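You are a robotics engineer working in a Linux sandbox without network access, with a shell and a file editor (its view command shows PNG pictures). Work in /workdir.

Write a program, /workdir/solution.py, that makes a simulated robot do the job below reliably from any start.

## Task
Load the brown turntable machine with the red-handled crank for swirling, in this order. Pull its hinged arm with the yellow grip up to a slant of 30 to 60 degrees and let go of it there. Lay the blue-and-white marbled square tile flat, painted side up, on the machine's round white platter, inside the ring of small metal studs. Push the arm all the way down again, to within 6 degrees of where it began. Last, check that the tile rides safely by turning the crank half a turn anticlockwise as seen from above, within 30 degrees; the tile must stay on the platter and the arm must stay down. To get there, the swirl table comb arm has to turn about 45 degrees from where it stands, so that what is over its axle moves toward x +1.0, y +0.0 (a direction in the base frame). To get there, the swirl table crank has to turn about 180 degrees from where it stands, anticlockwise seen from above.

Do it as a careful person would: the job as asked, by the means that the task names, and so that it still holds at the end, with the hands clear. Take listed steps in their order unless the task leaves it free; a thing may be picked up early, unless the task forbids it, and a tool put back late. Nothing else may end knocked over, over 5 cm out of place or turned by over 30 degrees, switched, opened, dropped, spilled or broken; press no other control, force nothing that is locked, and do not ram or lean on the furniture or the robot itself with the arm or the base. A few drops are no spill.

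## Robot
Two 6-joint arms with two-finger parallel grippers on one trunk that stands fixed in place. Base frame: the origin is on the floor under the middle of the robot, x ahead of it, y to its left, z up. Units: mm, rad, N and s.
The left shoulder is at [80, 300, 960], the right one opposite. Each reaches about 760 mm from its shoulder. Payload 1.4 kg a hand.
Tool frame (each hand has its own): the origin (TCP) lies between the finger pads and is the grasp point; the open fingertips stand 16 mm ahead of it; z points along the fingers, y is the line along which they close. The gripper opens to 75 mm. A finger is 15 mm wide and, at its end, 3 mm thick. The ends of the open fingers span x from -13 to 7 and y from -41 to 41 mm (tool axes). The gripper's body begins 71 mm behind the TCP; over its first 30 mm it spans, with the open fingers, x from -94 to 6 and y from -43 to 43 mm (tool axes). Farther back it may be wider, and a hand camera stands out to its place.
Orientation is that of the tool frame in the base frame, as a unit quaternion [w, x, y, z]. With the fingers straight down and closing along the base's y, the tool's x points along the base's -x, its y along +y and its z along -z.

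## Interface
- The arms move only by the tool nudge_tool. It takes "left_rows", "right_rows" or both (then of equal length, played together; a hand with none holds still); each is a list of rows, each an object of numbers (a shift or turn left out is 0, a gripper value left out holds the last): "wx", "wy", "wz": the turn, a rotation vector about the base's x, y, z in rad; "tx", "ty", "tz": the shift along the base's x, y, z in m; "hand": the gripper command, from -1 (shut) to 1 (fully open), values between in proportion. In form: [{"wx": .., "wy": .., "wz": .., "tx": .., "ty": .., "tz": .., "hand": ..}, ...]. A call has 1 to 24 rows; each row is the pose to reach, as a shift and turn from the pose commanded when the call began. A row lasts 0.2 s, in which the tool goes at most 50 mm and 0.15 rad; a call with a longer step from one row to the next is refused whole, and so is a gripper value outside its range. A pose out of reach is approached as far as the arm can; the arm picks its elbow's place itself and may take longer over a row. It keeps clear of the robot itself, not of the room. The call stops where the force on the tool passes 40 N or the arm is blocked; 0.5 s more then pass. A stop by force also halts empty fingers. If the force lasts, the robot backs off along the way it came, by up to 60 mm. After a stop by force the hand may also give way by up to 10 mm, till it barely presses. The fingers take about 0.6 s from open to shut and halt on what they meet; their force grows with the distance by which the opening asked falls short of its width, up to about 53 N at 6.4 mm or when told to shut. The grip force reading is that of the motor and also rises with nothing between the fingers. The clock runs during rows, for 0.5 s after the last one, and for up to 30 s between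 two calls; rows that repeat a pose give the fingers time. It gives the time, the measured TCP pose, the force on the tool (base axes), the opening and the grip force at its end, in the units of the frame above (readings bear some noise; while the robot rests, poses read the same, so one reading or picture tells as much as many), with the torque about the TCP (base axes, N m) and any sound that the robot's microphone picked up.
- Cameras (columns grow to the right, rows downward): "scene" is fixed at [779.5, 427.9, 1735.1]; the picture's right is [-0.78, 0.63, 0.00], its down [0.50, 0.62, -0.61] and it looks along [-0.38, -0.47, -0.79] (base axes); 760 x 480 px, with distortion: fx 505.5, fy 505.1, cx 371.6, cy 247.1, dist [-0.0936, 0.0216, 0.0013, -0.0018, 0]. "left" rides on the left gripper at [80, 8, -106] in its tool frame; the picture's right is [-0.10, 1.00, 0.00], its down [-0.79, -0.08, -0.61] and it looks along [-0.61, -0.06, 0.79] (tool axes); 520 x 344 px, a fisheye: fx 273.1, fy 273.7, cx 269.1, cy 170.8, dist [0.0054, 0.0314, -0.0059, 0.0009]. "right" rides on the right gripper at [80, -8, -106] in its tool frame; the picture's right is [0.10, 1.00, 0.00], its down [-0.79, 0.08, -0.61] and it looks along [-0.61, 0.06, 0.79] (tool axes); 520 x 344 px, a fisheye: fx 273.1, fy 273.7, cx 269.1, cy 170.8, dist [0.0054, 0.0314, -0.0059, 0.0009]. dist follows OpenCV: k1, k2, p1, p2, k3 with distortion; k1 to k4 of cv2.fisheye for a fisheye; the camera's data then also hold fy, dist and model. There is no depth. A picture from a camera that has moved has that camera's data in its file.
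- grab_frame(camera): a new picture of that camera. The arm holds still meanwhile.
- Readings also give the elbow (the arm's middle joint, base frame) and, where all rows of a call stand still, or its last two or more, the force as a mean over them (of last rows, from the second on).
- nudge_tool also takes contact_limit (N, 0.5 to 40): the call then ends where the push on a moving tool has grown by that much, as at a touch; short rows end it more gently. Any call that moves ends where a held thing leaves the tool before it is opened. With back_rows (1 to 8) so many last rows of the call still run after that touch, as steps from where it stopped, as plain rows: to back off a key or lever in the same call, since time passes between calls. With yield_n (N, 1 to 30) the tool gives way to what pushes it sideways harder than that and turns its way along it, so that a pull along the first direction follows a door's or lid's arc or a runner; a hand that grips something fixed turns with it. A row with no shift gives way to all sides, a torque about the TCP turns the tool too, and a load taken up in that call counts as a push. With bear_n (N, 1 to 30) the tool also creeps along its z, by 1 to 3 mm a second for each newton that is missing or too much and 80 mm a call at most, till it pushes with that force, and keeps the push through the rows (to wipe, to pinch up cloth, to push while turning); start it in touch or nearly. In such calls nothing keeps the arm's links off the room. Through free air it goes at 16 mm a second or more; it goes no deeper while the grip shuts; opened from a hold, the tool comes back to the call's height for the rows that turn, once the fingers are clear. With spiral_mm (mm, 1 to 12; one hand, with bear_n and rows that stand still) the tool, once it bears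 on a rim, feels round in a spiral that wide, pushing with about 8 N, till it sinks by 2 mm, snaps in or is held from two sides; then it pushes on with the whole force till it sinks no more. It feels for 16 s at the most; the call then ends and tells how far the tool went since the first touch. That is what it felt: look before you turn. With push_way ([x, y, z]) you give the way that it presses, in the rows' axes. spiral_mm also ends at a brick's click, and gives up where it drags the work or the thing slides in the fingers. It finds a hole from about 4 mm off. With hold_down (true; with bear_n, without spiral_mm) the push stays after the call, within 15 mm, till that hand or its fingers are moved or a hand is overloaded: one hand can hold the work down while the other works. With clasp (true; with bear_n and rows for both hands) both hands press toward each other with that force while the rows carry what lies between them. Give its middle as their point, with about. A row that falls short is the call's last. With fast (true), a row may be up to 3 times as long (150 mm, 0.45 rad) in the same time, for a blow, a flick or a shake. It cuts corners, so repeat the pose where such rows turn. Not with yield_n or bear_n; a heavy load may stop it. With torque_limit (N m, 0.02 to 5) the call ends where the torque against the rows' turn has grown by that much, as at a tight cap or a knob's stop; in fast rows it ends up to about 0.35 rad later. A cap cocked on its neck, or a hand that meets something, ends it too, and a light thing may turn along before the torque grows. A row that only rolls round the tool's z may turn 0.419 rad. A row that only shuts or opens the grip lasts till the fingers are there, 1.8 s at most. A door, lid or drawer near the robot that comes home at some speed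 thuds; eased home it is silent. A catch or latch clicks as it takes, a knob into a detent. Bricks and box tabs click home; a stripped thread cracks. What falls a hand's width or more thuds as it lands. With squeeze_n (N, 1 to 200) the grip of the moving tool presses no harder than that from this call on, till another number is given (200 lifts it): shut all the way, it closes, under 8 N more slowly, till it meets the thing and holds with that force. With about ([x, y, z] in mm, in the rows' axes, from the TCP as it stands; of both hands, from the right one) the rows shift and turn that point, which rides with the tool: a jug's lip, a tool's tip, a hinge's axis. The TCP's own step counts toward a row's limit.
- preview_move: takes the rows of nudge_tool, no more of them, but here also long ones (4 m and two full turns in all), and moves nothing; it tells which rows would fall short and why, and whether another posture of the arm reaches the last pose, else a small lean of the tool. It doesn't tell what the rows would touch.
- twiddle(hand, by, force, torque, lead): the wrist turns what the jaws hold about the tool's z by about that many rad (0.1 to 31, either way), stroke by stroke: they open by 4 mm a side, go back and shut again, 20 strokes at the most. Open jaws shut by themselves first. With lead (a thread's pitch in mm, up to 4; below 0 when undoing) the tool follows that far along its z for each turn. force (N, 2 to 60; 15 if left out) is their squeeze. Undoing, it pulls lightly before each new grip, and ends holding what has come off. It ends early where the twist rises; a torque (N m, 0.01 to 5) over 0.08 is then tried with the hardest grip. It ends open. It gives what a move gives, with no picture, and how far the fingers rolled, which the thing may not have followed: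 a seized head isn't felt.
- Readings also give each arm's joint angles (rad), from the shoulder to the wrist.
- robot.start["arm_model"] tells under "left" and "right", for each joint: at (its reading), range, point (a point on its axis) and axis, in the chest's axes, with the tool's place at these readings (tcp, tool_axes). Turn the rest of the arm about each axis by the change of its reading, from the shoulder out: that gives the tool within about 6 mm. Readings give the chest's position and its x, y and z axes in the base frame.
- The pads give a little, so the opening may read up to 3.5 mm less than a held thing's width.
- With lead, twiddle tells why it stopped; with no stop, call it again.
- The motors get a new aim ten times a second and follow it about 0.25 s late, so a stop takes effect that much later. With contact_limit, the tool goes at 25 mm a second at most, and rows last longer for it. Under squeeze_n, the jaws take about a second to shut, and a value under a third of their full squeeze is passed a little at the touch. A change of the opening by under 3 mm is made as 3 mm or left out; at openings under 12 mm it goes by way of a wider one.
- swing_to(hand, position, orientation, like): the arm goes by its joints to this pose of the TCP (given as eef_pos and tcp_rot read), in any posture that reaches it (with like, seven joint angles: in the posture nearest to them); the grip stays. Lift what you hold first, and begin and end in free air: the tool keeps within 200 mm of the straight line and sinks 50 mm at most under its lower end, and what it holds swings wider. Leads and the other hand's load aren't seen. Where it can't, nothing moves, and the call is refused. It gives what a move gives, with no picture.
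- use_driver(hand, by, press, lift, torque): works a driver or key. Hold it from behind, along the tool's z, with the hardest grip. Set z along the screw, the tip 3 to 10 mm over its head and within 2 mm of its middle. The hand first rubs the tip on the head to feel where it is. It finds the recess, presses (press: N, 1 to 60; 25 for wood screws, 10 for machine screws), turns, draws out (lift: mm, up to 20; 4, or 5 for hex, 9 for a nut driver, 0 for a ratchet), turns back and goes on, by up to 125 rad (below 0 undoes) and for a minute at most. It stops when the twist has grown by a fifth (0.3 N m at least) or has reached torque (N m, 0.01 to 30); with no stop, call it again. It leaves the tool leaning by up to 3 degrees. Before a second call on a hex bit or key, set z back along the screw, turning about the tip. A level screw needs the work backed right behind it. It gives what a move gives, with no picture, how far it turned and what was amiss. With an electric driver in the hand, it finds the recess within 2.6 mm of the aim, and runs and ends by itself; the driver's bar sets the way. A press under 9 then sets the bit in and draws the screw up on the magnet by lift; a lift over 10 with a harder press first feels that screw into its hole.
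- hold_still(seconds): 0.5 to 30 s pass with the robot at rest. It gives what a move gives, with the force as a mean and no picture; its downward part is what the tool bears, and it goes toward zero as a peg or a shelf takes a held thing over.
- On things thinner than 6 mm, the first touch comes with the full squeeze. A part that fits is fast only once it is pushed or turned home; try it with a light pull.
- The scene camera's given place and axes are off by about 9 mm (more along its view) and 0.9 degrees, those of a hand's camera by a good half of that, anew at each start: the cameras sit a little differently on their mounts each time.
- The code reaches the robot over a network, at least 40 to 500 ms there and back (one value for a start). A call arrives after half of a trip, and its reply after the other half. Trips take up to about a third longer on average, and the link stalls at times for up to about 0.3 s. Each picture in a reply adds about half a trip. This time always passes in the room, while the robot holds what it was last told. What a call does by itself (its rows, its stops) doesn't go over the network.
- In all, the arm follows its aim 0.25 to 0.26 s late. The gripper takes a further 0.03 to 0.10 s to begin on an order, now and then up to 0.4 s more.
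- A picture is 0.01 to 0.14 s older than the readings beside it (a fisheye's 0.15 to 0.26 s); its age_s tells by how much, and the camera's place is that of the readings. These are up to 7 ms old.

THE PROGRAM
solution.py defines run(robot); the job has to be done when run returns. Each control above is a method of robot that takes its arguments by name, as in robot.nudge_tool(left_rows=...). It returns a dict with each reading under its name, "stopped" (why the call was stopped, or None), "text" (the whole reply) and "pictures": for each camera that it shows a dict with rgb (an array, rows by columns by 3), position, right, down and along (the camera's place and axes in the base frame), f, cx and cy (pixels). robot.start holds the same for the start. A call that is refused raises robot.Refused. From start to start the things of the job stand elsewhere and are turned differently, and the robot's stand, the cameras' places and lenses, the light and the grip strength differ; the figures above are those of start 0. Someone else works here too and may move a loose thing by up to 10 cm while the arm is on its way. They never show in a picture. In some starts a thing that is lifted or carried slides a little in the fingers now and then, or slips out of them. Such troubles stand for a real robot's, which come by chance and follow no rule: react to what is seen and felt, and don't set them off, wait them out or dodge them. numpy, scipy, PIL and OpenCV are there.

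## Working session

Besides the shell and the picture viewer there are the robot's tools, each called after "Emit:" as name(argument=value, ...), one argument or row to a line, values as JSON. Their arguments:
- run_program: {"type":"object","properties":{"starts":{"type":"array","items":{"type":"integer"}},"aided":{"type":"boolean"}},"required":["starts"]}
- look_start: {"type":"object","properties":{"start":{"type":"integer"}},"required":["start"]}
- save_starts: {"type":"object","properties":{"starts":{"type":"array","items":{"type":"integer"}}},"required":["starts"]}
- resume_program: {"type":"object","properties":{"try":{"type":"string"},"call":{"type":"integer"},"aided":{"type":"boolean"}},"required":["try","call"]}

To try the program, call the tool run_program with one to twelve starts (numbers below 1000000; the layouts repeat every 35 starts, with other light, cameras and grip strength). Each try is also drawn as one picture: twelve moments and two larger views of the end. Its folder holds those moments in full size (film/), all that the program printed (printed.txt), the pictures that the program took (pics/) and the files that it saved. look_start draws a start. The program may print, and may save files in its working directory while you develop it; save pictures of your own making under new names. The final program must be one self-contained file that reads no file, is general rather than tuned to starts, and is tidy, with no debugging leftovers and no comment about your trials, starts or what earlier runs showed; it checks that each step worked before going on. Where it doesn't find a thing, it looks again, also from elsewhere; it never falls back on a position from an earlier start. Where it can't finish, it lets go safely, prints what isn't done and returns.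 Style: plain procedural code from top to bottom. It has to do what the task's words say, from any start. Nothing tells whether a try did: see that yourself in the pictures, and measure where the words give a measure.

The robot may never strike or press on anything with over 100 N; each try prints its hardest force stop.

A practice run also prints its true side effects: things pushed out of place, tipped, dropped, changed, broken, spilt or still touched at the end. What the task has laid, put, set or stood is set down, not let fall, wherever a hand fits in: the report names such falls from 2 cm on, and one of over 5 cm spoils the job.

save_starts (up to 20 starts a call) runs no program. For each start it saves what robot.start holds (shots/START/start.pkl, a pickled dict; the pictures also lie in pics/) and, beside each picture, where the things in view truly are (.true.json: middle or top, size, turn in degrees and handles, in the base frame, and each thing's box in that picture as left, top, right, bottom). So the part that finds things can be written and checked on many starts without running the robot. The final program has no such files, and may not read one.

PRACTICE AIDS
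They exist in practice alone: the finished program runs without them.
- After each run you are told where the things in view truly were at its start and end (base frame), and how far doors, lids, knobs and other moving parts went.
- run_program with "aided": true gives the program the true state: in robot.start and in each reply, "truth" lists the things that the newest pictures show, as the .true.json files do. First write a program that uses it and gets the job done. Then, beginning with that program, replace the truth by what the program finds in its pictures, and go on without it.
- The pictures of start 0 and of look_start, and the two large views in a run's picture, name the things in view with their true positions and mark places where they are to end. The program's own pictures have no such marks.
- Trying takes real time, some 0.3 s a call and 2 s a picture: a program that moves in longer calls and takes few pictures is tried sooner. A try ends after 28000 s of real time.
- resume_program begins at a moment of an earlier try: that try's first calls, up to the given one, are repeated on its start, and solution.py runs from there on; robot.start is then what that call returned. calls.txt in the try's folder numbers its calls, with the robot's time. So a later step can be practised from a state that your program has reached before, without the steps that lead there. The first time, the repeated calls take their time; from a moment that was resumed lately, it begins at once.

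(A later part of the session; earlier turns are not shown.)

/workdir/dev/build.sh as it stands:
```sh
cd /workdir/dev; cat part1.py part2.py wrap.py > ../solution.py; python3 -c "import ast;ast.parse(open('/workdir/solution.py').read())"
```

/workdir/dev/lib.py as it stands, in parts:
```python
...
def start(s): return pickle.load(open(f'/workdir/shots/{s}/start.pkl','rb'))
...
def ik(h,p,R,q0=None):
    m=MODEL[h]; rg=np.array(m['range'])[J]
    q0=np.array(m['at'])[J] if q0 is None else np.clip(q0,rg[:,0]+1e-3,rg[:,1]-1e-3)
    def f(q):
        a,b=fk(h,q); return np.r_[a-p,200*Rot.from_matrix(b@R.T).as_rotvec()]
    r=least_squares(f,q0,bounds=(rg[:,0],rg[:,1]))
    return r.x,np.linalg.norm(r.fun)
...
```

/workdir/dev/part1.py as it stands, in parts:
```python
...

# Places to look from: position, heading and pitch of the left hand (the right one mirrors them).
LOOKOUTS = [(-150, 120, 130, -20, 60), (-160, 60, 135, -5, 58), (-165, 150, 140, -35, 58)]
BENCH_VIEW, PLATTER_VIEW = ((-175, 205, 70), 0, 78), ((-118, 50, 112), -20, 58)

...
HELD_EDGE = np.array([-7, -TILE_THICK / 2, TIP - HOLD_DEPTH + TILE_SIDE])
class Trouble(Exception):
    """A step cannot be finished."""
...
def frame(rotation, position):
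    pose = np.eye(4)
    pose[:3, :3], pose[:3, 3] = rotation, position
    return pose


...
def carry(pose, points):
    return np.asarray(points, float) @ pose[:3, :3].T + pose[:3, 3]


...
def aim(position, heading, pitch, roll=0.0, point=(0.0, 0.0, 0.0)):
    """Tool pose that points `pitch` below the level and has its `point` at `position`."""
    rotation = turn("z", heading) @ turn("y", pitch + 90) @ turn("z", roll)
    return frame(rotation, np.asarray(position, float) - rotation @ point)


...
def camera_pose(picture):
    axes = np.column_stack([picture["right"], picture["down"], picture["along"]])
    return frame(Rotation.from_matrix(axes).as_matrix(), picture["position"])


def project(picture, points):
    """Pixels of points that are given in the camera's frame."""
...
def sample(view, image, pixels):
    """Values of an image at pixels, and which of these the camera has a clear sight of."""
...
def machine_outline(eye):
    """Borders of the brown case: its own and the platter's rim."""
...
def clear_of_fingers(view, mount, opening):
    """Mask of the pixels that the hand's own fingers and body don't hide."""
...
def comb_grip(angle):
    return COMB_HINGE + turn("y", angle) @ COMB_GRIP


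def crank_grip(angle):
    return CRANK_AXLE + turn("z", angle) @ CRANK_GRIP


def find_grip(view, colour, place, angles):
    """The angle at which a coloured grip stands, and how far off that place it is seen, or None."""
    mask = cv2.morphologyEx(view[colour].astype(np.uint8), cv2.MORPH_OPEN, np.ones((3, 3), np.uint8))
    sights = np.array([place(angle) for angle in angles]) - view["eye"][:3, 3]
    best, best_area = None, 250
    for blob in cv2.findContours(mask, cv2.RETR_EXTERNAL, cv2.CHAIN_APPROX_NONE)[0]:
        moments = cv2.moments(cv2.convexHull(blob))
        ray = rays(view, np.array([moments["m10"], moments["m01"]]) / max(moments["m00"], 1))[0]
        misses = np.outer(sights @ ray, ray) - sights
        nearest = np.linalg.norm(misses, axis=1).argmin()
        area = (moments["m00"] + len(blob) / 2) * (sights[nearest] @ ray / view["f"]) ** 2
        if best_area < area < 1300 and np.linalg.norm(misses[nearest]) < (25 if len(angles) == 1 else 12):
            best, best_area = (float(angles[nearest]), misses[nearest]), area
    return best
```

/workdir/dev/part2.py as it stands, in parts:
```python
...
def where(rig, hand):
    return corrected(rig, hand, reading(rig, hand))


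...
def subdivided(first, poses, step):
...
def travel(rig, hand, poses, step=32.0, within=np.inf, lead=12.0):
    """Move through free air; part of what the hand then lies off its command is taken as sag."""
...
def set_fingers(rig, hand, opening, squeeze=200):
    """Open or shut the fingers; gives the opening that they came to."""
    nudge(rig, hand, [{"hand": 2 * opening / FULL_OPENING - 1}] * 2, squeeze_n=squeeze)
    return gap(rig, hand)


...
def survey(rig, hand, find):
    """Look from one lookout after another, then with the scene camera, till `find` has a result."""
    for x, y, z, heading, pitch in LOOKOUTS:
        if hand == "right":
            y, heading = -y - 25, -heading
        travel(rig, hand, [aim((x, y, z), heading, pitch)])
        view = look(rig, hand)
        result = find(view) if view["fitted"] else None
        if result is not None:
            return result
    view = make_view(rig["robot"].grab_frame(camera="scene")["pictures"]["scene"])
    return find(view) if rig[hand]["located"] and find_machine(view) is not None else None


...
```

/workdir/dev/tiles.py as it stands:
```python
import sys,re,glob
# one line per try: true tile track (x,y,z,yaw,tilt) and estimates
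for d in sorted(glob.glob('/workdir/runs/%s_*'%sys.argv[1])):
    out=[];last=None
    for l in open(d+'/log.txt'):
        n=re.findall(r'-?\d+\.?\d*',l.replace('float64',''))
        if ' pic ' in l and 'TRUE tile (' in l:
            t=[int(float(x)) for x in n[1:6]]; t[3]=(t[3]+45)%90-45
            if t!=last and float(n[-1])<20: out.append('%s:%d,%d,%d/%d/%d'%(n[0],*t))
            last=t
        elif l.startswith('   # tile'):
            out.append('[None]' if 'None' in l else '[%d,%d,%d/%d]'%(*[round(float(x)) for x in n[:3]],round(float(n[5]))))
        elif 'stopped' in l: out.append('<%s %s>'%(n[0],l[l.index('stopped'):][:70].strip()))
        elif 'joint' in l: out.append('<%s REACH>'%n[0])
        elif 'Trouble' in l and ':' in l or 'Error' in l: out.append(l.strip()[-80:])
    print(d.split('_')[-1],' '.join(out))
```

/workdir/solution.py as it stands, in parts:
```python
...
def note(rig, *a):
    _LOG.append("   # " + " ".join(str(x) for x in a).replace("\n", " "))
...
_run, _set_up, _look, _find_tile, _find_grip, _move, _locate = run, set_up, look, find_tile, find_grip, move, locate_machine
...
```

View /tmp/m.png

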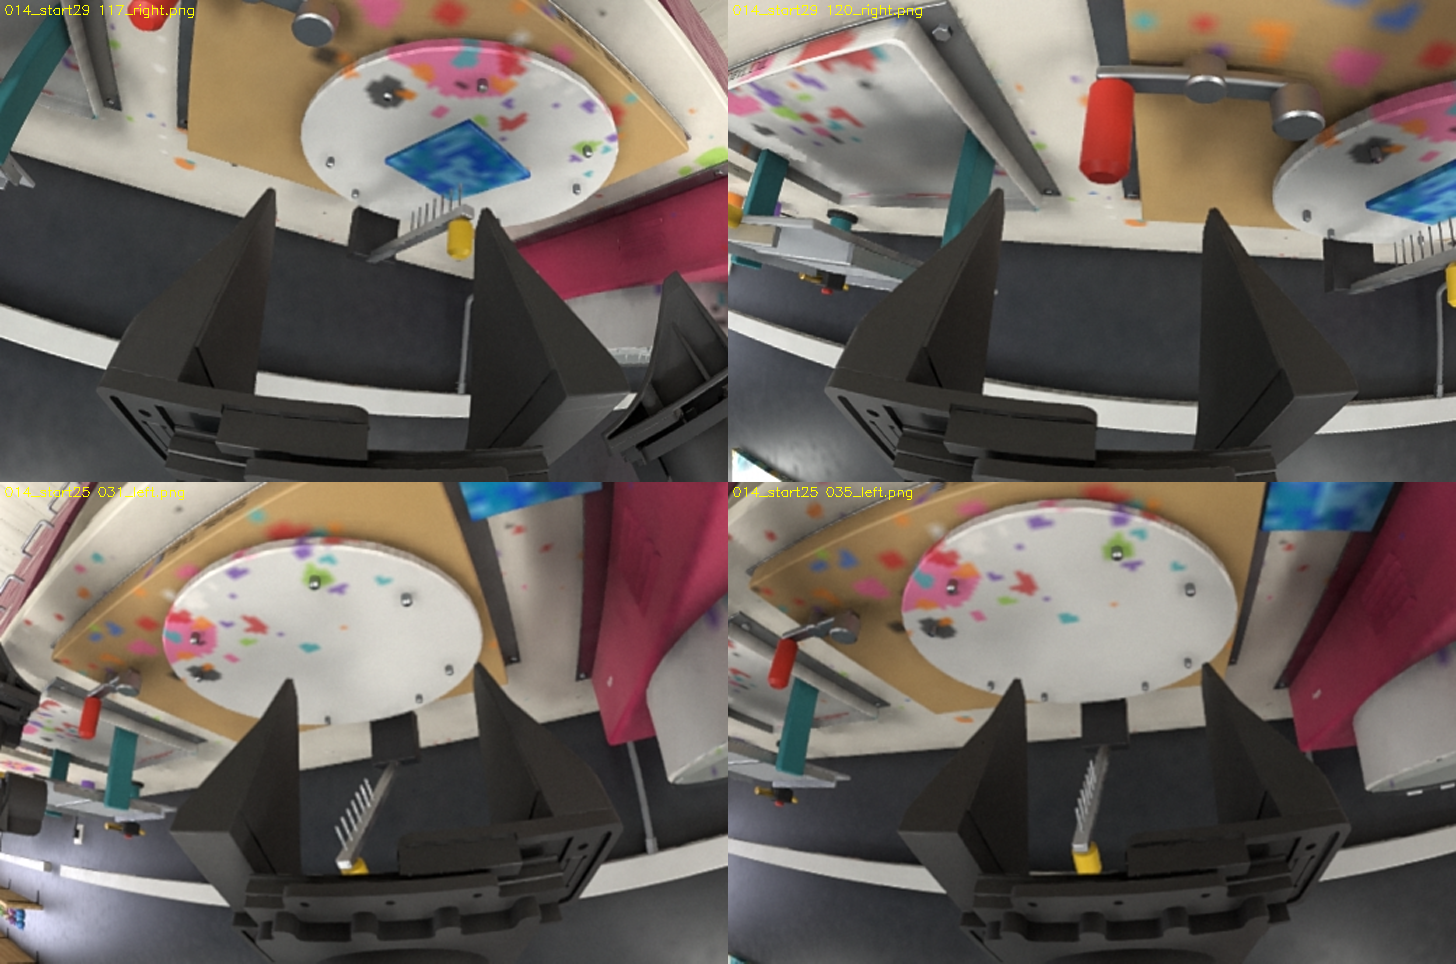

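```bash
cd /workdir/dev; cat reach3.py | head -50; sed -n 40,70p lib.py
```

```text
from lib import *
exec(open('part1.py').read())
def comb(P,angle):
    axis=turn("y",angle)@UP; h=0.4*bearing(comb_grip(0)+P-SHOULDER['left'])
    ahead=aim(np.zeros(3),h,np.interp(angle,[0,45],[27,7]))[:3,2]; c=unit(np.cross(axis,ahead))
    return frame(np.column_stack([np.cross(c,ahead),c,ahead]),comb_grip(angle)+3*axis)
for P in [(560,150,925),(560,0,925),(610,50,925),(610,0,925)]:
    P=np.array(P,float); h=.5*bearing(P-SHOULDER['left'])
    poses=dict(look0=aim((-150,120,130),-20,60),look1=aim((-140,60,135),-5,62),look2=aim((-165,150,140),-35,58),plat=aim((-90,40,100),-20,62),plat2=aim((-115,50,110),-20,58),
      chan=aim((-175,205,70),0,78),draw=aim((-50,217,-25),0,76),drawfar=aim((50,217,-25),0,60),comb0=comb(P,0),comb45=comb(P,45),lay=aim((-22,5,88),h,40,90),
      dragfar=aim((80,-60,15),h,40,90))
    print(P[:2],' '.join('%s:%d,%d%s'%(k,*np.degrees(r[0][2:4]),'!%d'%r[1] if r[1]>1 else '') for k,p in poses.items() for r in [ik('left',p[:3,3]+P,p[:3,:3])]))
    m=MODEL[h]; R=np.eye(3); t=np.array([0,0,960.]); P=[]
    for j,a in zip(J,q):
        p=np.array(m['point'][j]); ax=np.array(m['axis'][j]); ax=ax/np.linalg.norm(ax)
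        P.append(R@p+t)
        r=Rot.from_rotvec(ax*(a-m['at'][j])).as_matrix()
        t=t+R@(p-r@p); R=R@r
    out=R@np.array(m['tcp'])+t, R@np.array(m['tool_axes']).T
    return (*out,np.array(P)) if pts else out
def ik(h,p,R,q0=None):
    m=MODEL[h]; rg=np.array(m['range'])[J]
    q0=np.array(m['at'])[J] if q0 is None else np.clip(q0,rg[:,0]+1e-3,rg[:,1]-1e-3)
    def f(q):
        a,b=fk(h,q); return np.r_[a-p,200*Rot.from_matrix(b@R.T).as_rotvec()]
    r=least_squares(f,q0,bounds=(rg[:,0],rg[:,1]))
    return r.x,np.linalg.norm(r.fun)
def tool(az,pitch,roll=0):
    "az: heading deg, pitch: deg below level, roll about tool z"
    return (Rot.from_euler('z',az,degrees=True)*Rot.from_euler('y',pitch+90,degrees=True)*Rot.from_euler('z',roll,degrees=True)).as_matrix()
```

```bash
cd /workdir/dev; cat > lookouts.py <<'E'
from lib import *
exec(open('part1.py').read())
S=start(0); rng=np.random.default_rng(0)
def test(hand,L,pts,N=150):
    pic=S['pictures'][hand]; w,x,y,z=S[hand+'_tcp_rot']
    mount=np.linalg.inv(frame(Rotation.from_quat([x,y,z,w]).as_matrix(),S[hand+'_eef_pos']))@camera_pose(pic)
    v=dict(pic,clear=np.ones((344,520),bool)); clear=clear_of_fingers(v,mount,75); v['clear']=clear
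    ok=[];cnt=[]
    for i in range(N):
        T=aim(np.array(L[:3])+rng.normal(0,8,3),L[3],L[4]); T[:3,:3]=Rotation.from_rotvec(rng.normal(0,.055,3)).as_matrix()@T[:3,:3]
        E=np.linalg.inv(T@mount)
        ok.append([sample(v,clear,project(v,carry(E,p)))[1].all() for p in pts])
        cnt.append(sample(v,clear,project(v,carry(E,machine_outline((T@mount)[:3,3])[0])))[1].sum())
    q=[]
    for P in [(560,150,925),(560,0,925),(610,100,925),(610,0,925)]:
        T=aim(L[:3],L[3],L[4]); r=ik(hand,T[:3,3]+P,T[:3,:3]); q.append('%d,%d%s'%(*np.degrees(r[0][2:4]),'!%d'%r[1] if r[1]>1 else ''))
    print(hand,L,np.mean(ok,0),int(np.mean(cnt)),*q)
box=lambda c,h:np.array([c+[a,b,z] for a in(-10,10) for b in(-10,10) for z in(-h,h)])
red=[box(crank_grip(a),22) for a in (0,60,120,180)]
yel=[box(comb_grip(a),12) for a in (0,20,45,58)]
for L in [(-150,-145,130,20,60),(-160,-85,135,5,58),(-165,-175,140,35,58),(-190,-175,135,15,60),(-200,-170,140,20,62),(-185,-200,140,20,62),(-190,-190,140,15,64),(-200,-150,140,10,62),(-210,-220,140,30,62),(-190,-120,150,-5,64)]: test('right',L,red)
for L in [(-150,120,130,-20,60),(-160,60,135,-5,58),(-165,150,140,-35,58),(-180,110,140,-22,54),(-190,100,140,-20,52),(-185,80,145,-15,54),(-190,60,150,-10,52),(-190,150,150,-33,54)]: test('left',L,yel)
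E
python3 lookouts.py
```

```text
right (-150, -145, 130, 20, 60) [0.57 1.   0.95 0.99] 170 49,71 81,60 45,71 67,63
right (-160, -85, 135, 5, 58) [0.99 1.   1.   1.  ] 170 17,88!9 73,64 13,87!5 59,67
right (-165, -175, 140, 35, 58) [0.18 0.96 0.98 0.99] 171 65,63 86,61 61,64 73,63
right (-190, -175, 135, 15, 60) [1.   0.78 0.43 0.97] 176 66,68 90,61 65,66 80,62
right (-200, -170, 140, 20, 62) [1.   0.94 0.29 0.9 ] 175 63,71 88,65 62,70 77,65
right (-185, -200, 140, 20, 62) [0.99 0.51 0.73 1.  ] 174 67,69 87,65 63,69 76,66
right (-190, -190, 140, 15, 64) [0.95 0.31 0.72 1.  ] 170 61,74 85,67 58,73 73,69
right (-200, -150, 140, 10, 62) [1.   0.79 0.21 0.87] 176 54,77 85,66 55,74 74,67
right (-210, -220, 140, 30, 62) [0.99 0.48 0.35 1.  ] 175 78,66 92,66 74,66 82,66
right (-190, -120, 150, -5, 64) [0.99 0.5  0.19 0.85] 176 36,88!16 70,77 32,88!11 56,79
left (-150, 120, 130, -20, 60) [0.49 0.39 0.   0.  ] 170 87,61 78,61 73,62 63,64
left (-160, 60, 135, -5, 58) [0.86 0.77 0.   0.  ] 171 89,59 68,66 72,61 52,70
left (-165, 150, 140, -35, 58) [1.   0.91 0.   0.  ] 175 86,67 84,60 75,65 71,62
left (-180, 110, 140, -22, 54) [0.99 0.99 0.03 0.  ] 182 97,56 88,54 87,54 78,55
left (-190, 100, 140, -20, 52) [1.   1.   0.12 0.02] 188 102,54 91,52 91,51 82,52
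left (-185, 80, 145, -15, 54) [0.99 1.   0.07 0.01] 184 97,56 82,58 85,55 72,59
left (-190, 60, 150, -10, 52) [0.99 1.   0.25 0.07] 186 98,55 80,59 85,54 69,59
left (-190, 150, 150, -33, 54) [1.   0.99 0.13 0.01] 187 93,65 91,57 84,61 81,57
```

```bash
cd /workdir/dev; sed -i '/^for L in/d' lookouts.py; cat >> lookouts.py <<'E'
import sys
for L in [(-170,-135,135,15,58),(-170,-140,135,15,60),(-175,-145,135,18,56),(-175,-140,140,20,56),(-180,-150,140,15,55),(-170,-150,150,12,58),(-180,-130,140,20,55),(-185,-160,150,20,54),(-200,-160,150,25,52),(-200,-200,150,20,52),(-200,-130,130,15,52),(-200,-240,150,20,54),(-210,-140,150,25,50)]: test('right',L,red,100)
for L in [(-170,100,160,-22,50),(-180,100,170,-22,50),(-180,100,150,-20,46),(-170,80,180,-18,52),(-190,60,170,-10,48),(-190,150,180,-30,48),(-190,140,160,-30,44),(-200,40,160,-8,44)]: test('left',L,yel,100)
E
python3 lookouts.py
```

```text
right (-170, -135, 135, 15, 58) [0.92 1.   0.93 1.  ] 174 52,70 85,59 52,68 73,60
right (-170, -140, 135, 15, 60) [0.98 1.   0.8  0.97] 173 50,73 83,62 49,72 70,64
right (-175, -145, 135, 18, 56) [0.94 1.   0.84 1.  ] 176 62,64 90,56 62,62 79,56
right (-175, -140, 140, 20, 56) [0.75 0.99 0.99 0.98] 177 60,65 88,57 60,63 77,58
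right (-180, -150, 140, 15, 55) [0.94 1.   0.91 1.  ] 180 64,64 91,56 64,61 81,56
right (-170, -150, 150, 12, 58) [0.9  1.   0.92 1.  ] 177 50,74 82,63 49,72 70,64
right (-180, -130, 140, 20, 55) [0.66 1.   1.   0.98] 177 60,64 89,56 61,62 79,56
right (-185, -160, 150, 20, 54) [0.74 1.   0.99 0.99] 184 68,62 91,56 67,60 81,56
right (-200, -160, 150, 25, 52) [0.7  0.99 0.99 1.  ] 188 75,57 97,54 75,55 88,53
right (-200, -200, 150, 20, 52) [0.99 0.98 1.   1.  ] 188 82,56 99,55 81,54 90,53
right (-200, -130, 130, 15, 52) [1.   1.   0.93 0.97] 184 71,59 99,51 73,55 90,49
right (-200, -240, 150, 20, 54) [1.   0.96 1.   1.  ] 187 86,58 98,58 83,56 89,57
right (-210, -140, 150, 25, 50) [0.6  0.99 1.   0.96] 190 76,55 99,52 77,52 91,50
left (-170, 100, 160, -22, 50) [1.   1.   0.62 0.24] 180 95,55 85,53 84,53 74,54
left (-180, 100, 170, -22, 50) [1.   1.   0.88 0.54] 180 93,58 84,56 83,55 73,56
left (-180, 100, 150, -20, 46) [1.   1.   0.83 0.44] 185 104,48 95,46 94,45 86,45
left (-170, 80, 180, -18, 52) [1.   1.   0.9  0.51] 170 86,61 72,63 73,61 59,65
left (-190, 60, 170, -10, 48) [1.   0.99 0.96 0.76] 174 97,54 79,59 84,53 69,58
left (-190, 150, 180, -30, 48) [1.   1.   0.99 0.95] 190 91,64 90,55 84,59 81,55
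left (-190, 140, 160, -30, 44) [1.   1.   0.99 0.91] 189 102,54 101,45 95,48 92,44
left (-200, 40, 160, -8, 44) [1.   1.   1.   0.86] 173 104,48 84,53 92,46 76,52
```

```bash
cd /workdir/dev; python3 - <<'E'
s=open('part1.py').read()
s=s.replace('''# Places to look from: position, heading and pitch of the left hand (the right one mirrors them).
LOOKOUTS = [(-150, 120, 130, -20, 60), (-160, 60, 135, -5, 58), (-165, 150, 140, -35, 58)]
''','''# Places to look from: the hand's position, heading and pitch.
LOOKOUTS = {"left": [((-185, 145, 175), -29, 49), ((-160, 60, 135), -5, 58), ((-165, 150, 140), -35, 62)],
            "right": [((-200, -215, 150), 20, 53), ((-170, -135, 135), 15, 58), ((-165, -175, 140), 35, 58)]}
''')
s=s.replace('''        moments = cv2.moments(cv2.convexHull(blob))
''','''        if not sample(view, mask, blob)[1].any() or blob.min() < 2 or (blob.max((0, 1)) > np.flip(mask.shape) - 3).any():
            continue
        moments = cv2.moments(cv2.convexHull(blob))
''').replace("not sample(view, mask, blob)[1].any() or ","")
open('part1.py','w').write(s)
s=open('part2.py').read()
s=s.replace('''    for x, y, z, heading, pitch in LOOKOUTS:
        if hand == "right":
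            y, heading = -y - 25, -heading
        travel(rig, hand, [aim((x, y, z), heading, pitch)])
''','''    for lookout in LOOKOUTS[hand]:
        travel(rig, hand, [aim(*lookout)])
''')
open('part2.py','w').write(s)
E
cat > hook_drop.py <<'E'

_dropped = []
def _hook(rig, who, poses):
    if who != "carry_tile" or len(poses) < 2 or _dropped: return
    _dropped.append(1)
    f = FRACS[int(abs(rig["robot"].start["left_eef_pos"][0] * 10 + rig["robot"].start["right_eef_pos"][2] * 10)) % len(FRACS)]
    path = subdivided(where(rig, "left"), poses, 10)
    n = int(f * (len(path) - 1))
    if n: _move(rig, "left", [path[min(n, 10)], path[n]], 20, 5)
    note(rig, "DROP at", f, carry(where(rig, "left"), HELD_EDGE))
    set_fingers(rig, "left", 15); set_fingers(rig, "left", 0)
    return "dropped"
def half_turn(rig): raise Trouble("dev: crank skipped")
def raise_hand(rig, hand, _f=raise_hand):
    if hand == "left": _f(rig, hand)
E
grep -h close_in ../runs/014_*/log.txt | awk '{print}' | sed 's/.*array(//' | tr -d '[](),' | awk '{d=sqrt($1*$1+$2*$2+$3*$3); if(d>m)m=d; s+=d;n++} END{print n,s/n,m}'; grep -c "close_in None" ../runs/014_*/log.txt | tr '\n' ' '
bash build.sh; (echo "FRACS=[0,0.15,0.3,0.42,0.55,0.7,0.85]"; cat hook_drop.py) >> ../solution.py
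python3 - <<'E'
import pickle
for s in range(35):
    S=pickle.load(open(f'/workdir/shots/{s}/start.pkl','rb')); print(s,int(abs(S["left_eef_pos"][0]*10+S["right_eef_pos"][2]*10))%7,end='; ')
E
```

```text
61 4.93135 22.1506
../runs/014_start20/log.txt:0 ../runs/014_start22/log.txt:0 ../runs/014_start23/log.txt:0 ../runs/014_start24/log.txt:0 ../runs/014_start25/log.txt:0 ../runs/014_start26/log.txt:0 ../runs/014_start27/log.txt:0 ../runs/014_start28/log.txt:0 ../runs/014_start29/log.txt:0 ../runs/014_start30/log.txt:0 ../runs/014_start31/log.txt:0 ../runs/014_start32/log.txt:0 0 1; 1 1; 2 1; 3 5; 4 3; 5 5; 6 6; 7 3; 8 2; 9 3; 10 2; 11 4; 12 0; 13 1; 14 6; 15 1; 16 6; 17 6; 18 2; 19 1; 20 5; 21 5; 22 2; 23 5; 24 5; 25 2; 26 1; 27 2; 28 1; 29 2; 30 0; 31 3; 32 2; 33 2; 34 5; 
```

Emit:
run_program(
  starts=[12,13,8,7,11,3,14],
  aided=true,
)

```text
start 12: the program ran to its end; ended at 107 s after 78 calls; force stops 0; side effects: marbled tile on the floor; marbled tile was dropped, not set down; ceramic tile was let fall 18 cm into its place; picture: runs/015_start12/film.png
truly, at the start (base frame, mm): swirl table comb arm middle [616.0, 0.0, 982.0], turned to -0.0 degrees (shut 0.0, open 95.0); ceramic tile middle [430.0, 220.0, 887.0], turned -180.0 degrees; swirl table platter top top [560.0, 0.0, 925.0], turned -90.0 degrees; swirl table crank middle [460.0, -231.0, 935.0], turned to 0.0 degrees (shut 0.0, open 360.0); spin art machine speed dial middle [359.0, 500.0, 948.0], turned to 0.0 degrees (shut 0.0, open 120.0); spin art machine lid middle [594.0, 499.0, 1076.0], turned to -0.0 degrees (shut 0.0, open 100.0); spin art machine platter middle [600.0, 500.0, 1033.0], turned to 0.0 degrees (shut 0.0, open 360.0); tilt table deck middle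 [568.0, -550.0, 1008.0], turned to 0.0 degrees (shut 0.0, open 28.0); swirl table platter middle [560.0, 0.0, 919.0], turned to 0.0 degrees (shut 0.0, open 360.0)
truly, at the end (base frame, mm): swirl table comb arm middle [652.0, 0.0, 1063.0], turned to 42.3 degrees (shut 0.0, open 95.0); ceramic tile middle [341.0, 221.0, 3.0], turned 149.0 degrees; swirl table platter top top [560.0, 0.0, 925.0], turned -90.0 degrees; swirl table crank middle [460.0, -231.0, 935.0], turned to 0.0 degrees (shut 0.0, open 360.0); swirl table platter middle [560.0, 0.0, 919.0], turned to 0.0 degrees (shut 0.0, open 360.0); tilt table deck middle [568.0, -550.0, 1008.0], turned to 0.0 degrees (shut 0.0, open 28.0); spin art machine lid middle [594.0, 499.0, 1076.0], turned to -0.0 degrees (shut 0.0, open 100.0); spin art machine platter middle [600.0, 500.0, 1033.0], turned to 0.0 degrees (shut 0.0, open 360.0)
truly, parts that move: swirl table comb arm turns from 0 (shut) to 95 (open) degrees: -0 at the start, -0 to 42.5 on the way, 42.3 at the end; swirl table crank turns from 0 (shut) to 360 (open) degrees: 0 at the start, 0 to 0 on the way, 0 at the end; spin art machine speed dial turns from 0 (shut) to 120 (open) degrees: 0 at the start, 0 to 0 on the way, 0 at the end; spin art machine lid turns from 0 (shut) to 100 (open) degrees: -0 at the start, -0 to -0 on the way, -0 at the end; spin art machine platter turns from 0 (shut) to 360 (open) degrees: 0 at the start, 0 to 0 on the way, 0 at the end; tilt table deck turns from 0 (shut) to 28 (open) degrees: 0 at the start, 0 to 0 on the way, 0 at the end; swirl table platter turns from 0 (shut) to 360 (open) degrees: 0 at the start, 0 to 0 on the way, 0 at the end; spin art machine power switch turns from 0 (shut) to 50 (open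) degrees: -0 at the start, -0 to -0 on the way, -0 at the end
Stopped, as the tile is not in sight. Not done: laying the tile, lowering the arm, turning the crank, the last check.

start 13: the program ran to its end; ended at 167 s after 133 calls; force stops 0; side effects: none; picture: runs/015_start13/film.png
truly, at the start (base frame, mm): swirl table comb arm middle [666.0, 50.0, 982.0], turned to -0.0 degrees (shut 0.0, open 95.0); ceramic tile middle [478.0, 270.0, 887.0], turned -180.0 degrees; swirl table platter top top [610.0, 50.0, 925.0], turned -90.0 degrees; swirl table crank middle [510.0, -181.0, 935.0], turned to 0.0 degrees (shut 0.0, open 360.0); spin art machine power switch middle [408.0, 430.0, 943.0], turned to -0.0 degrees (shut 0.0, open 50.0); spin art machine speed dial middle [409.0, 550.0, 948.0], turned to 0.0 degrees (shut 0.0, open 120.0); tilt table deck middle [618.0, -500.0, 1008.0], turned to 0.0 degrees (shut 0.0, open 28.0); swirl table platter middle [610.0, 50.0, 919.0], turned to 0.0 degrees (shut 0.0, open 360.0)
truly, at the end (base frame, mm): swirl table comb arm middle [666.0, 50.0, 982.0], turned to -0.0 degrees (shut 0.0, open 95.0); ceramic tile middle [604.0, 50.0, 928.0], turned 166.0 degrees; swirl table platter top top [610.0, 50.0, 925.0], turned -90.0 degrees; swirl table crank middle [510.0, -181.0, 935.0], turned to -0.0 degrees (shut 0.0, open 360.0); swirl table platter middle [610.0, 50.0, 919.0], turned to -0.0 degrees (shut 0.0, open 360.0); tilt table deck middle [618.0, -500.0, 1008.0], turned to 0.0 degrees (shut 0.0, open 28.0); spin art machine lid middle [644.0, 549.0, 1076.0], turned to -0.0 degrees (shut 0.0, open 100.0); spin art machine platter middle [650.0, 550.0, 1033.0], turned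 to 0.0 degrees (shut 0.0, open 360.0)
truly, parts that move: swirl table comb arm turns from 0 (shut) to 95 (open) degrees: -0 at the start, -0 to 44.3 on the way, -0 at the end; swirl table crank turns from 0 (shut) to 360 (open) degrees: 0 at the start, 0 to 0 on the way, -0 at the end; spin art machine power switch turns from 0 (shut) to 50 (open) degrees: -0 at the start, -0 to -0 on the way, -0 at the end; spin art machine speed dial turns from 0 (shut) to 120 (open) degrees: 0 at the start, 0 to 0 on the way, 0 at the end; tilt table deck turns from 0 (shut) to 28 (open) degrees: 0 at the start, 0 to 0 on the way, 0 at the end; swirl table platter turns from 0 (shut) to 360 (open) degrees: 0 at the start, 0 to 0 on the way, -0 at the end; spin art machine lid turns from 0 (shut) to 100 (open) degrees: -0 at the start, -0 to -0 on the way, -0 at the end; spin art machine platter turns from 0 (shut) to 360 (open) degrees: 0 at the start, 0 to 0 on the way, 0 at the end
Stopped, as dev: crank skipped. Not done: turning the crank, the last check.

start 8: the program ran to its end; ended at 107 s after 86 calls; force stops 0; side effects: marbled tile on the floor; marbled tile was dropped, not set down; ceramic tile was let fall 91 cm into its place; picture: runs/015_start8/film.png
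truly, at the start (base frame, mm): swirl table comb arm middle [666.0, 0.0, 982.0], turned to -0.0 degrees (shut 0.0, open 95.0); ceramic tile middle [478.0, 220.0, 887.0], turned -180.0 degrees; swirl table platter top top [610.0, 0.0, 925.0], turned -90.0 degrees; swirl table crank middle [510.0, -231.0, 935.0], turned to 0.0 degrees (shut 0.0, open 360.0); spin art machine power switch middle [408.0, 380.0, 943.0], turned to -0.0 degrees (shut 0.0, open 50.0); spin art machine speed dial middle [409.0, 500.0, 948.0], turned to 0.0 degrees (shut 0.0, open 120.0); tilt table deck middle [618.0, -550.0, 1008.0], turned to 0.0 degrees (shut 0.0, open 28.0); spin art machine platter middle [650.0, 500.0, 1033.0], turned to 0.0 degrees (shut 0.0, open 360.0); swirl table platter middle [610.0, 0.0, 919.0], turned to 0.0 degrees (shut 0.0, open 360.0); spin art machine lid middle [644.0, 499.0, 1076.0], turned to -0.0 degrees (shut 0.0, open 100.0)
truly, at the end (base frame, mm): swirl table comb arm middle [706.0, 0.0, 1067.0], turned to 44.6 degrees (shut 0.0, open 95.0); ceramic tile middle [256.0, 176.0, 3.0], turned -144.0 degrees; swirl table platter top top [610.0, 0.0, 925.0], turned -90.0 degrees; swirl table crank middle [510.0, -231.0, 935.0], turned to 0.0 degrees (shut 0.0, open 360.0); swirl table platter middle [610.0, 0.0, 919.0], turned to 0.0 degrees (shut 0.0, open 360.0); spin art machine lid middle [644.0, 499.0, 1076.0], turned to -0.0 degrees (shut 0.0, open 100.0); spin art machine platter middle [650.0, 500.0, 1033.0], turned to 0.0 degrees (shut 0.0, open 360.0); tilt table deck middle [618.0, -550.0, 1008.0], turned to 0.0 degrees (shut 0.0, open 28.0)
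truly, parts that move: swirl table comb arm turns from 0 (shut) to 95 (open) degrees: -0 at the start, -0 to 44.7 on the way, 44.6 at the end; swirl table crank turns from 0 (shut) to 360 (open) degrees: 0 at the start, 0 to 0 on the way, 0 at the end; spin art machine power switch turns from 0 (shut) to 50 (open) degrees: -0 at the start, -0 to -0 on the way, -0 at the end; spin art machine speed dial turns from 0 (shut) to 120 (open) degrees: 0 at the start, 0 to 0 on the way, 0 at the end; tilt table deck turns from 0 (shut) to 28 (open) degrees: 0 at the start, 0 to 0 on the way, 0 at the end; spin art machine platter turns from 0 (shut) to 360 (open) degrees: 0 at the start, 0 to 0 on the way, 0 at the end; swirl table platter turns from 0 (shut) to 360 (open) degrees: 0 at the start, 0 to 0 on the way, 0 at the end; spin art machine lid turns from 0 (shut) to 100 (open) degrees: -0 at the start, -0 to -0 on the way, -0 at the end
Stopped, as the tile is not in sight. Not done: laying the tile, lowering the arm, turning the crank, the last check.

start 7: the program ran to its end; ended at 110 s after 92 calls; force stops 0; side effects: marbled tile tipped; marbled tile was dropped, not set down; ceramic tile was let fall 86 cm into its place; picture: runs/015_start7/film.png
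truly, at the start (base frame, mm): swirl table comb arm middle [666.0, 100.0, 982.0], turned to -0.0 degrees (shut 0.0, open 95.0); ceramic tile middle [481.0, 320.0, 887.0], turned -180.0 degrees; swirl table platter top top [610.0, 100.0, 925.0], turned -90.0 degrees; swirl table crank middle [510.0, -131.0, 935.0], turned to 0.0 degrees (shut 0.0, open 360.0); spin art machine power switch middle [408.0, 480.0, 943.0], turned to -0.0 degrees (shut 0.0, open 50.0); spin art machine speed dial middle [409.0, 600.0, 948.0], turned to 0.0 degrees (shut 0.0, open 120.0); tilt table deck middle [618.0, -450.0, 1008.0], turned to 0.0 degrees (shut 0.0, open 28.0); swirl table platter middle [610.0, 100.0, 919.0], turned to 0.0 degrees (shut 0.0, open 360.0)
truly, at the end (base frame, mm): swirl table comb arm middle [701.0, 100.0, 1063.0], turned to 41.8 degrees (shut 0.0, open 95.0); ceramic tile middle [42.0, 199.0, 49.0], turned -8.0 degrees; swirl table platter top top [610.0, 100.0, 925.0], turned -92.0 degrees; swirl table crank middle [509.0, -131.0, 935.0], turned to -3.7 degrees (shut 0.0, open 360.0); spin art machine power switch middle [408.0, 480.0, 943.0], turned to -0.0 degrees (shut 0.0, open 50.0); swirl table platter middle [610.0, 100.0, 919.0], turned to -1.9 degrees (shut 0.0, open 360.0); tilt table deck middle [618.0, -450.0, 1008.0], turned to 0.0 degrees (shut 0.0, open 28.0); spin art machine lid middle [644.0, 599.0, 1076.0], turned to -0.0 degrees (shut 0.0, open 100.0); spin art machine platter middle [650.0, 600.0, 1033.0], turned to 0.0 degrees (shut 0.0, open 360.0)
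truly, parts that move: swirl table comb arm turns from 0 (shut) to 95 (open) degrees: -0 at the start, -0 to 42 on the way, 41.8 at the end; swirl table crank turns from 0 (shut) to 360 (open) degrees: 0 at the start, -3.7 to 0 on the way, -3.7 at the end; spin art machine power switch turns from 0 (shut) to 50 (open) degrees: -0 at the start, -0 to -0 on the way, -0 at the end; spin art machine speed dial turns from 0 (shut) to 120 (open) degrees: 0 at the start, 0 to 0 on the way, 0 at the end; tilt table deck turns from 0 (shut) to 28 (open) degrees: 0 at the start, 0 to 0 on the way, 0 at the end; swirl table platter turns from 0 (shut) to 360 (open) degrees: 0 at the start, -1.9 to 0 on the way, -1.9 at the end; spin art machine lid turns from 0 (shut) to 100 (open) degrees: -0 at the start, -0 to -0 on the way, -0 at the end; spin art machine platter turns from 0 (shut) to 360 (open) degrees: 0 at the start, 0 to 0 on the way, 0 at the end
Stopped, as the tile is not in sight. Not done: laying the tile, lowering the arm, turning the crank, the last check.

start 11: the program ran to its end; ended at 203 s after 155 calls; force stops 0; side effects: marbled tile tipped; marbled tile on the floor; marbled tile was dropped, not set down; ceramic tile was let fall 88 cm into its place; picture: runs/015_start11/film.png
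truly, at the start (base frame, mm): swirl table comb arm middle [666.0, 100.0, 982.0], turned to -0.0 degrees (shut 0.0, open 95.0); ceramic tile middle [474.0, 320.0, 887.0], turned -180.0 degrees; swirl table platter top top [610.0, 100.0, 925.0], turned -90.0 degrees; swirl table crank middle [510.0, -131.0, 935.0], turned to 0.0 degrees (shut 0.0, open 360.0); spin art machine power switch middle [408.0, 480.0, 943.0], turned to -0.0 degrees (shut 0.0, open 50.0); tilt table deck middle [618.0, -450.0, 1008.0], turned to 0.0 degrees (shut 0.0, open 28.0); swirl table platter middle [610.0, 100.0, 919.0], turned to 0.0 degrees (shut 0.0, open 360.0)
truly, at the end (base frame, mm): swirl table comb arm middle [701.0, 100.0, 1062.0], turned to 41.5 degrees (shut 0.0, open 95.0); ceramic tile middle [146.0, 299.0, 3.0], turned -102.0 degrees; swirl table platter top top [610.0, 100.0, 925.0], turned -111.0 degrees; swirl table crank middle [504.0, -128.0, 935.0], turned to -42.7 degrees (shut 0.0, open 360.0); spin art machine power switch middle [408.0, 480.0, 943.0], turned to -0.0 degrees (shut 0.0, open 50.0); swirl table platter middle [610.0, 100.0, 919.0], turned to -21.4 degrees (shut 0.0, open 360.0); tilt table deck middle [618.0, -450.0, 1008.0], turned to 0.0 degrees (shut 0.0, open 28.0); spin art machine lid middle [644.0, 599.0, 1076.0], turned to -0.0 degrees (shut 0.0, open 100.0); spin art machine platter middle [650.0, 600.0, 1033.0], turned to 0.0 degrees (shut 0.0, open 360.0)
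truly, parts that move: swirl table comb arm turns from 0 (shut) to 95 (open) degrees: -0 at the start, -0 to 41.7 on the way, 41.5 at the end; swirl table crank turns from 0 (shut) to 360 (open) degrees: 0 at the start, -42.7 to 0.2 on the way, -42.7 at the end; spin art machine power switch turns from 0 (shut) to 50 (open) degrees: -0 at the start, -0 to -0 on the way, -0 at the end; tilt table deck turns from 0 (shut) to 28 (open) degrees: 0 at the start, 0 to 0 on the way, 0 at the end; swirl table platter turns from 0 (shut) to 360 (open) degrees: 0 at the start, -21.4 to 0.1 on the way, -21.4 at the end; spin art machine speed dial turns from 0 (shut) to 120 (open) degrees: 0 at the start, 0 to 0 on the way, 0 at the end; spin art machine lid turns from 0 (shut) to 100 (open) degrees: -0 at the start, -0 to -0 on the way, -0 at the end; spin art machine platter turns from 0 (shut) to 360 (open) degrees: 0 at the start, 0 to 0 on the way, 0 at the end
Stopped, as the tile is not in sight. Not done: laying the tile, lowering the arm, turning the crank, the last check.

start 3: the program ran to its end; ended at 320 s after 290 calls; force stops 0; side effects: none; picture: runs/015_start3/film.png
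truly, at the start (base frame, mm): swirl table comb arm middle [666.0, 100.0, 982.0], turned to -0.0 degrees (shut 0.0, open 95.0); ceramic tile middle [486.0, 320.0, 887.0], turned -180.0 degrees; swirl table platter top top [610.0, 100.0, 925.0], turned -90.0 degrees; swirl table crank middle [510.0, -131.0, 935.0], turned to 0.0 degrees (shut 0.0, open 360.0); spin art machine power switch middle [408.0, 480.0, 943.0], turned to -0.0 degrees (shut 0.0, open 50.0); spin art machine speed dial middle [409.0, 600.0, 948.0], turned to 0.0 degrees (shut 0.0, open 120.0); tilt table deck middle [618.0, -450.0, 1008.0], turned to 0.0 degrees (shut 0.0, open 28.0); swirl table platter middle [610.0, 100.0, 919.0], turned to 0.0 degrees (shut 0.0, open 360.0)
truly, at the end (base frame, mm): swirl table comb arm middle [666.0, 100.0, 982.0], turned to -0.0 degrees (shut 0.0, open 95.0); ceramic tile middle [579.0, 104.0, 928.0], turned 178.0 degrees; swirl table platter top top [610.0, 100.0, 925.0], turned -91.0 degrees; swirl table crank middle [510.0, -131.0, 935.0], turned to -1.2 degrees (shut 0.0, open 360.0); swirl table platter middle [610.0, 100.0, 919.0], turned to -0.6 degrees (shut 0.0, open 360.0); tilt table deck middle [618.0, -450.0, 1008.0], turned to 0.0 degrees (shut 0.0, open 28.0); spin art machine lid middle [644.0, 599.0, 1076.0], turned to -0.0 degrees (shut 0.0, open 100.0); spin art machine platter middle [650.0, 600.0, 1033.0], turned to 0.0 degrees (shut 0.0, open 360.0)
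truly, parts that move: swirl table comb arm turns from 0 (shut) to 95 (open) degrees: -0 at the start, -0 to 42.5 on the way, -0 at the end; swirl table crank turns from 0 (shut) to 360 (open) degrees: 0 at the start, -1.2 to 0 on the way, -1.2 at the end; spin art machine power switch turns from 0 (shut) to 50 (open) degrees: -0 at the start, -0 to -0 on the way, -0 at the end; spin art machine speed dial turns from 0 (shut) to 120 (open) degrees: 0 at the start, 0 to 0 on the way, 0 at the end; tilt table deck turns from 0 (shut) to 28 (open) degrees: 0 at the start, 0 to 0 on the way, 0 at the end; swirl table platter turns from 0 (shut) to 360 (open) degrees: 0 at the start, -0.6 to 0 on the way, -0.6 at the end; spin art machine lid turns from 0 (shut) to 100 (open) degrees: -0 at the start, -0 to -0 on the way, -0 at the end; spin art machine platter turns from 0 (shut) to 360 (open) degrees: 0 at the start, 0 to 0 on the way, 0 at the end
Stopped, as dev: crank skipped. Not done: turning the crank, the last check.

start 14: the program ran to its end; ended at 162 s after 109 calls; force stops 0; side effects: none; picture: runs/015_start14/film.png
truly, at the start (base frame, mm): swirl table comb arm middle [616.0, 50.0, 982.0], turned to -0.0 degrees (shut 0.0, open 95.0); ceramic tile middle [439.0, 270.0, 887.0], turned -180.0 degrees; swirl table platter top top [560.0, 50.0, 925.0], turned -90.0 degrees; swirl table crank middle [460.0, -181.0, 935.0], turned to 0.0 degrees (shut 0.0, open 360.0); spin art machine power switch middle [358.0, 430.0, 943.0], turned to -0.0 degrees (shut 0.0, open 50.0); swirl table platter middle [560.0, 50.0, 919.0], turned to 0.0 degrees (shut 0.0, open 360.0); tilt table deck middle [568.0, -500.0, 1008.0], turned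 to 0.0 degrees (shut 0.0, open 28.0)
truly, at the end (base frame, mm): swirl table comb arm middle [652.0, 50.0, 1063.0], turned to 42.2 degrees (shut 0.0, open 95.0); ceramic tile middle [595.0, 57.0, 928.0], turned 165.0 degrees; swirl table platter top top [560.0, 50.0, 925.0], turned -90.0 degrees; swirl table crank middle [460.0, -181.0, 935.0], turned to -0.2 degrees (shut 0.0, open 360.0); swirl table platter middle [560.0, 50.0, 919.0], turned to -0.1 degrees (shut 0.0, open 360.0); tilt table deck middle [568.0, -500.0, 1008.0], turned to 0.0 degrees (shut 0.0, open 28.0)
truly, parts that move: swirl table comb arm turns from 0 (shut) to 95 (open) degrees: -0 at the start, -0 to 43.1 on the way, 42.2 at the end; swirl table crank turns from 0 (shut) to 360 (open) degrees: 0 at the start, -0.2 to 0 on the way, -0.2 at the end; spin art machine power switch turns from 0 (shut) to 50 (open) degrees: -0 at the start, -0 to -0 on the way, -0 at the end; swirl table platter turns from 0 (shut) to 360 (open) degrees: 0 at the start, -0.1 to 0 on the way, -0.1 at the end; tilt table deck turns from 0 (shut) to 28 (open) degrees: 0 at the start, 0 to 0 on the way, 0 at the end; spin art machine lid turns from 0 (shut) to 100 (open) degrees: -0 at the start, -0 to -0 on the way, -0 at the end; spin art machine platter turns from 0 (shut) to 360 (open) degrees: 0 at the start, 0 to 0 on the way, 0 at the end; spin art machine speed dial turns from 0 (shut) to 120 (open) degrees: 0 at the start, 0 to 0 on the way, 0 at the end
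Stopped, as the left hand cannot reach where it has to go. Not done: laying the tile, lowering the arm, turning the crank, the last check.
```

```bash
cd /workdir; python3 dev/tiles.py 015 | sed 's/^[^ ]* .*\(5[0-9]:-1[678][0-9],[0-9]*,[67][0-9]\)/.. \1/' | cut -c1-900; grep -h DROP runs/015_*/log.txt; for s in 12 8 7; do echo == $s; grep -A8 DROP runs/015_start$s/log.txt | cut -c1-150; done
```

```text
.. 59:-174,217,63/-1/43 68:-90,83,36/-6/42 71:-102,85,12/-1/19 [None] [-102,84,11/-1] 96:-75,178,-13/-26/24 [-28,185,-38/-15] [-79,174,-10/-19] 119:-67,206,-26/-5/17 [-64,206,-29/-4] 139:-464,199,-922/-12/180 [None] [None] [None] [None] [None] [None]
.. 55:-171,215,66/1/42 62:-219,221,-922/-31/0 [None] [None] [None] [None] [None] [None]
.. 57:-179,221,65/1/42 66:-162,213,-38/3/0 [-163,214,-38/4] 84:-204,217,-39/0/8 [-205,217,-38/0] [-204,216,-40/1] 94:-194,215,-20/1/21 98:-180,214,64/0/42 101:2,-1,62/-13/42 103:1,-1,36/-13/42 106:-6,0,3/-14/0 [-6,0,4/-14]
start14 3:-121,220,-38/0/0 [-122,221,-37/0] 45:-206,220,-40/0/8 [-207,221,-38/0] [-206,220,-40/0] 56:-196,219,-20/0/21 60:-182,218,64/0/43 69:-25,18,35/-15/40 72:-36,21,3/-15/0 [-36,22,4/74] [-36,21,4/-15] 96:35,7,3/-15/0 [35,7,4/-15]
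.. 59:-177,220,65/1/43 68:-58,42,35/-10/40 71:-63,42,9/-11/6 [-57,33,4/81] [-62,42,8/-11] 98:-52,41,3/-6/0 [-51,41,4/-7] 114:-36,42,3/-6/0 [-36,42,4/-6] 133:-35,4,3/-2/0 [-33,4,3/-2] 150:-34,4,3/-2/0 [-33,4,3/-2] [-33,4,3/-2] 190:-33,4,3/-2/0 [-32,3,3/-2] [-31,4,3/-2] 230:-32,4,3/-2/0 [-31,4,3/-2] [-31,3,4/-2] 268:-31,4,3/-2/0 [-29,3,3/-2]
.. 59:-175,219,68/0/42 68:-141,103,38/-12/45 71:-568,99,-876/-8/180 [None] [None] [None] [None] [None] [None] <92 REACH>
start8 3:-132,220,-38/0/0 [-133,220,-37/0] 46:-203,220,-39/0/8 [-205,220,-38/0] [-204,220,-40/0] 57:-193,217,-19/2/22 61:-176,215,70/0/42 70:-354,176,-922/36/0 [None] [None] [None] [None] [None] [None]
   # DROP at 0.55 [-71.4  70.2  29. ]
   # DROP at 0 [-136.4  219.8   30.5]
   # DROP at 0.15 [-136.1  164.5   25.3]
   # DROP at 0.85 [ 0.6 16.6 29.7]
   # DROP at 0.7 [-30.   42.4  28.8]
   # DROP at 0.42 [-101.6   92.9   27.5]
   # DROP at 0.3 [-127.7  109.9   29.4]
== 12
   # DROP at 0 [-136.4  219.8   30.5]
 56  79.4 l set_fingers/_hook/carry_ n 2 lead[ 3.2 -1.4  6.1] -> [-203.3  224.6   98.1] F[-2.2 -0.2 -2.7] gap 14.4 0N  
 57  80.7 l set_fingers/_hook/carry_ n 2 lead[ 1.7 -0.4  2. ] -> [-201.8  223.6  102.2] F[-2.5  0.6 -1. ] gap 0.0 39N  
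 58  81.8 l travel/load_tile         n 2 lead[-0.1 -0.9  4.1] -> [-216.7  224.4  108.1] F[ 0.1  1.8 -2.3] gap 0.0 39N  
 59  83.3 l set_fingers/load_tile    n 2 lead[ 0.6 -1.1  2.8] -> [-217.4  224.9  108.2] F[ 1.5 -0.3 -2.3] gap 74.5 0N  
 60  87.3 l travel/search_tile/load_ n16 lead[ 1.   0.  -2.3] -> [-176.   205.    72.3] F[-0.2 -1.2 -0.1] gap 74.5 0N  
 62 pic left TRUE tile (array([-219.,  221., -922.]), 149.0, 0) comb 42.3 crank 0.0
   # look left True 126/0.88 127/0.89 rot [-2.   0.4  3.6] pos [-13.8 -10.8  -0.2] mount [  84.4    3.9 -109.6]
   # tile None
== 8
   # DROP at 0.3 [-127.7  109.9   29.4]
 64  81.9 l set_fingers/_hook/carry_ n 2 lead[ 3.6 -2.4  5.6] -> [-191.4  132.8   98.3] F[-2.   2.6 -2. ] gap 15.4 0N  
 65  83.1 l set_fingers/_hook/carry_ n 2 lead[ 2.8 -1.8  3.8] -> [-190.7  132.2  100.1] F[-1.8  2.2 -1.8] gap 0.0 39N  
 66  84.1 l travel/load_tile         n 2 lead[-2.6  0.5 -0.7] -> [-203.1  131.6  110.8] F[ 3.5 -1.3  1.1] gap 0.0 40N  
 67  85.6 l set_fingers/load_tile    n 2 lead[-0.7 -0.6  0.6] -> [-204.2  132.7  109.7] F[ 1.8 -1.7  1.9] gap 75.0 0N  
 68  89.9 l travel/search_tile/load_ n18 lead[ 2.3 -0.3 -0.1] -> [-177.3  205.3   70.1] F[-8.3  1.4 -4.8] gap 75.0 0N  
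 70 pic left TRUE tile (array([-354.,  176., -922.]), -144.0, 0) comb 44.6 crank 0.0
   # look left True 128/0.86 128/0.86 rot [-0.5  1.   1.9] pos [ -6.6   2.8 -13. ] mount [  86.1    8.9 -104.7]
   # tile None
== 7
   # DROP at 0.42 [-101.6   92.9   27.5]
 62  75.9 l set_fingers/_hook/carry_ n 2 lead[ 8.5 -4.  13.8] -> [-170.6  113.3   89.7] F[ 0.   0.3 -0.6] gap 14.4 0N  
 63  77.1 l set_fingers/_hook/carry_ n 2 lead[14.1 -6.8 19.6] -> [-176.2  116.    83.9] F[-2.   1.9 -0.6] gap 6.4 57N  
 64  79.6 l set_tile_down/load_tile  n10 lead[ 0.8 -1.4 -8.8] -> [-177.   117.4   78.5] F[-2.5 -0.6  4.7] gap 6.4 57N  
 65  80.6 l set_tile_down/load_tile  n 2 lead[  1.7  -2.9 -13.6] -> [-177.4  118.    77.4] F[-4.8  1.2  7.4] gap 6.4 57N  
 66  81.3 l set_tile_down/load_tile  n 1 lead[  2.1  -2.9 -13.5] -> [-177.6  117.6   77.4] F[-4.4  1.2  7.4] gap 6.4 57N  
 67  82.1 l set_tile_down/load_tile  n 1 lead[  2.4  -2.9 -13.5] -> [-177.7  117.7   77.4] F[-4.9  1.5  7. ] gap 6.4 57N  
 68 pic left TRUE tile (array([-141.,  103.,   38.]), 168.0, 45) comb 41.8 crank -3.6
 69  83.5 l set_fingers/set_tile_dow n 2 lead[ 3.5 -3.1  1.5] -> [-178.8  117.9   62.4] F[-0.2  0.5  0.9] gap 74.9 0N  
```

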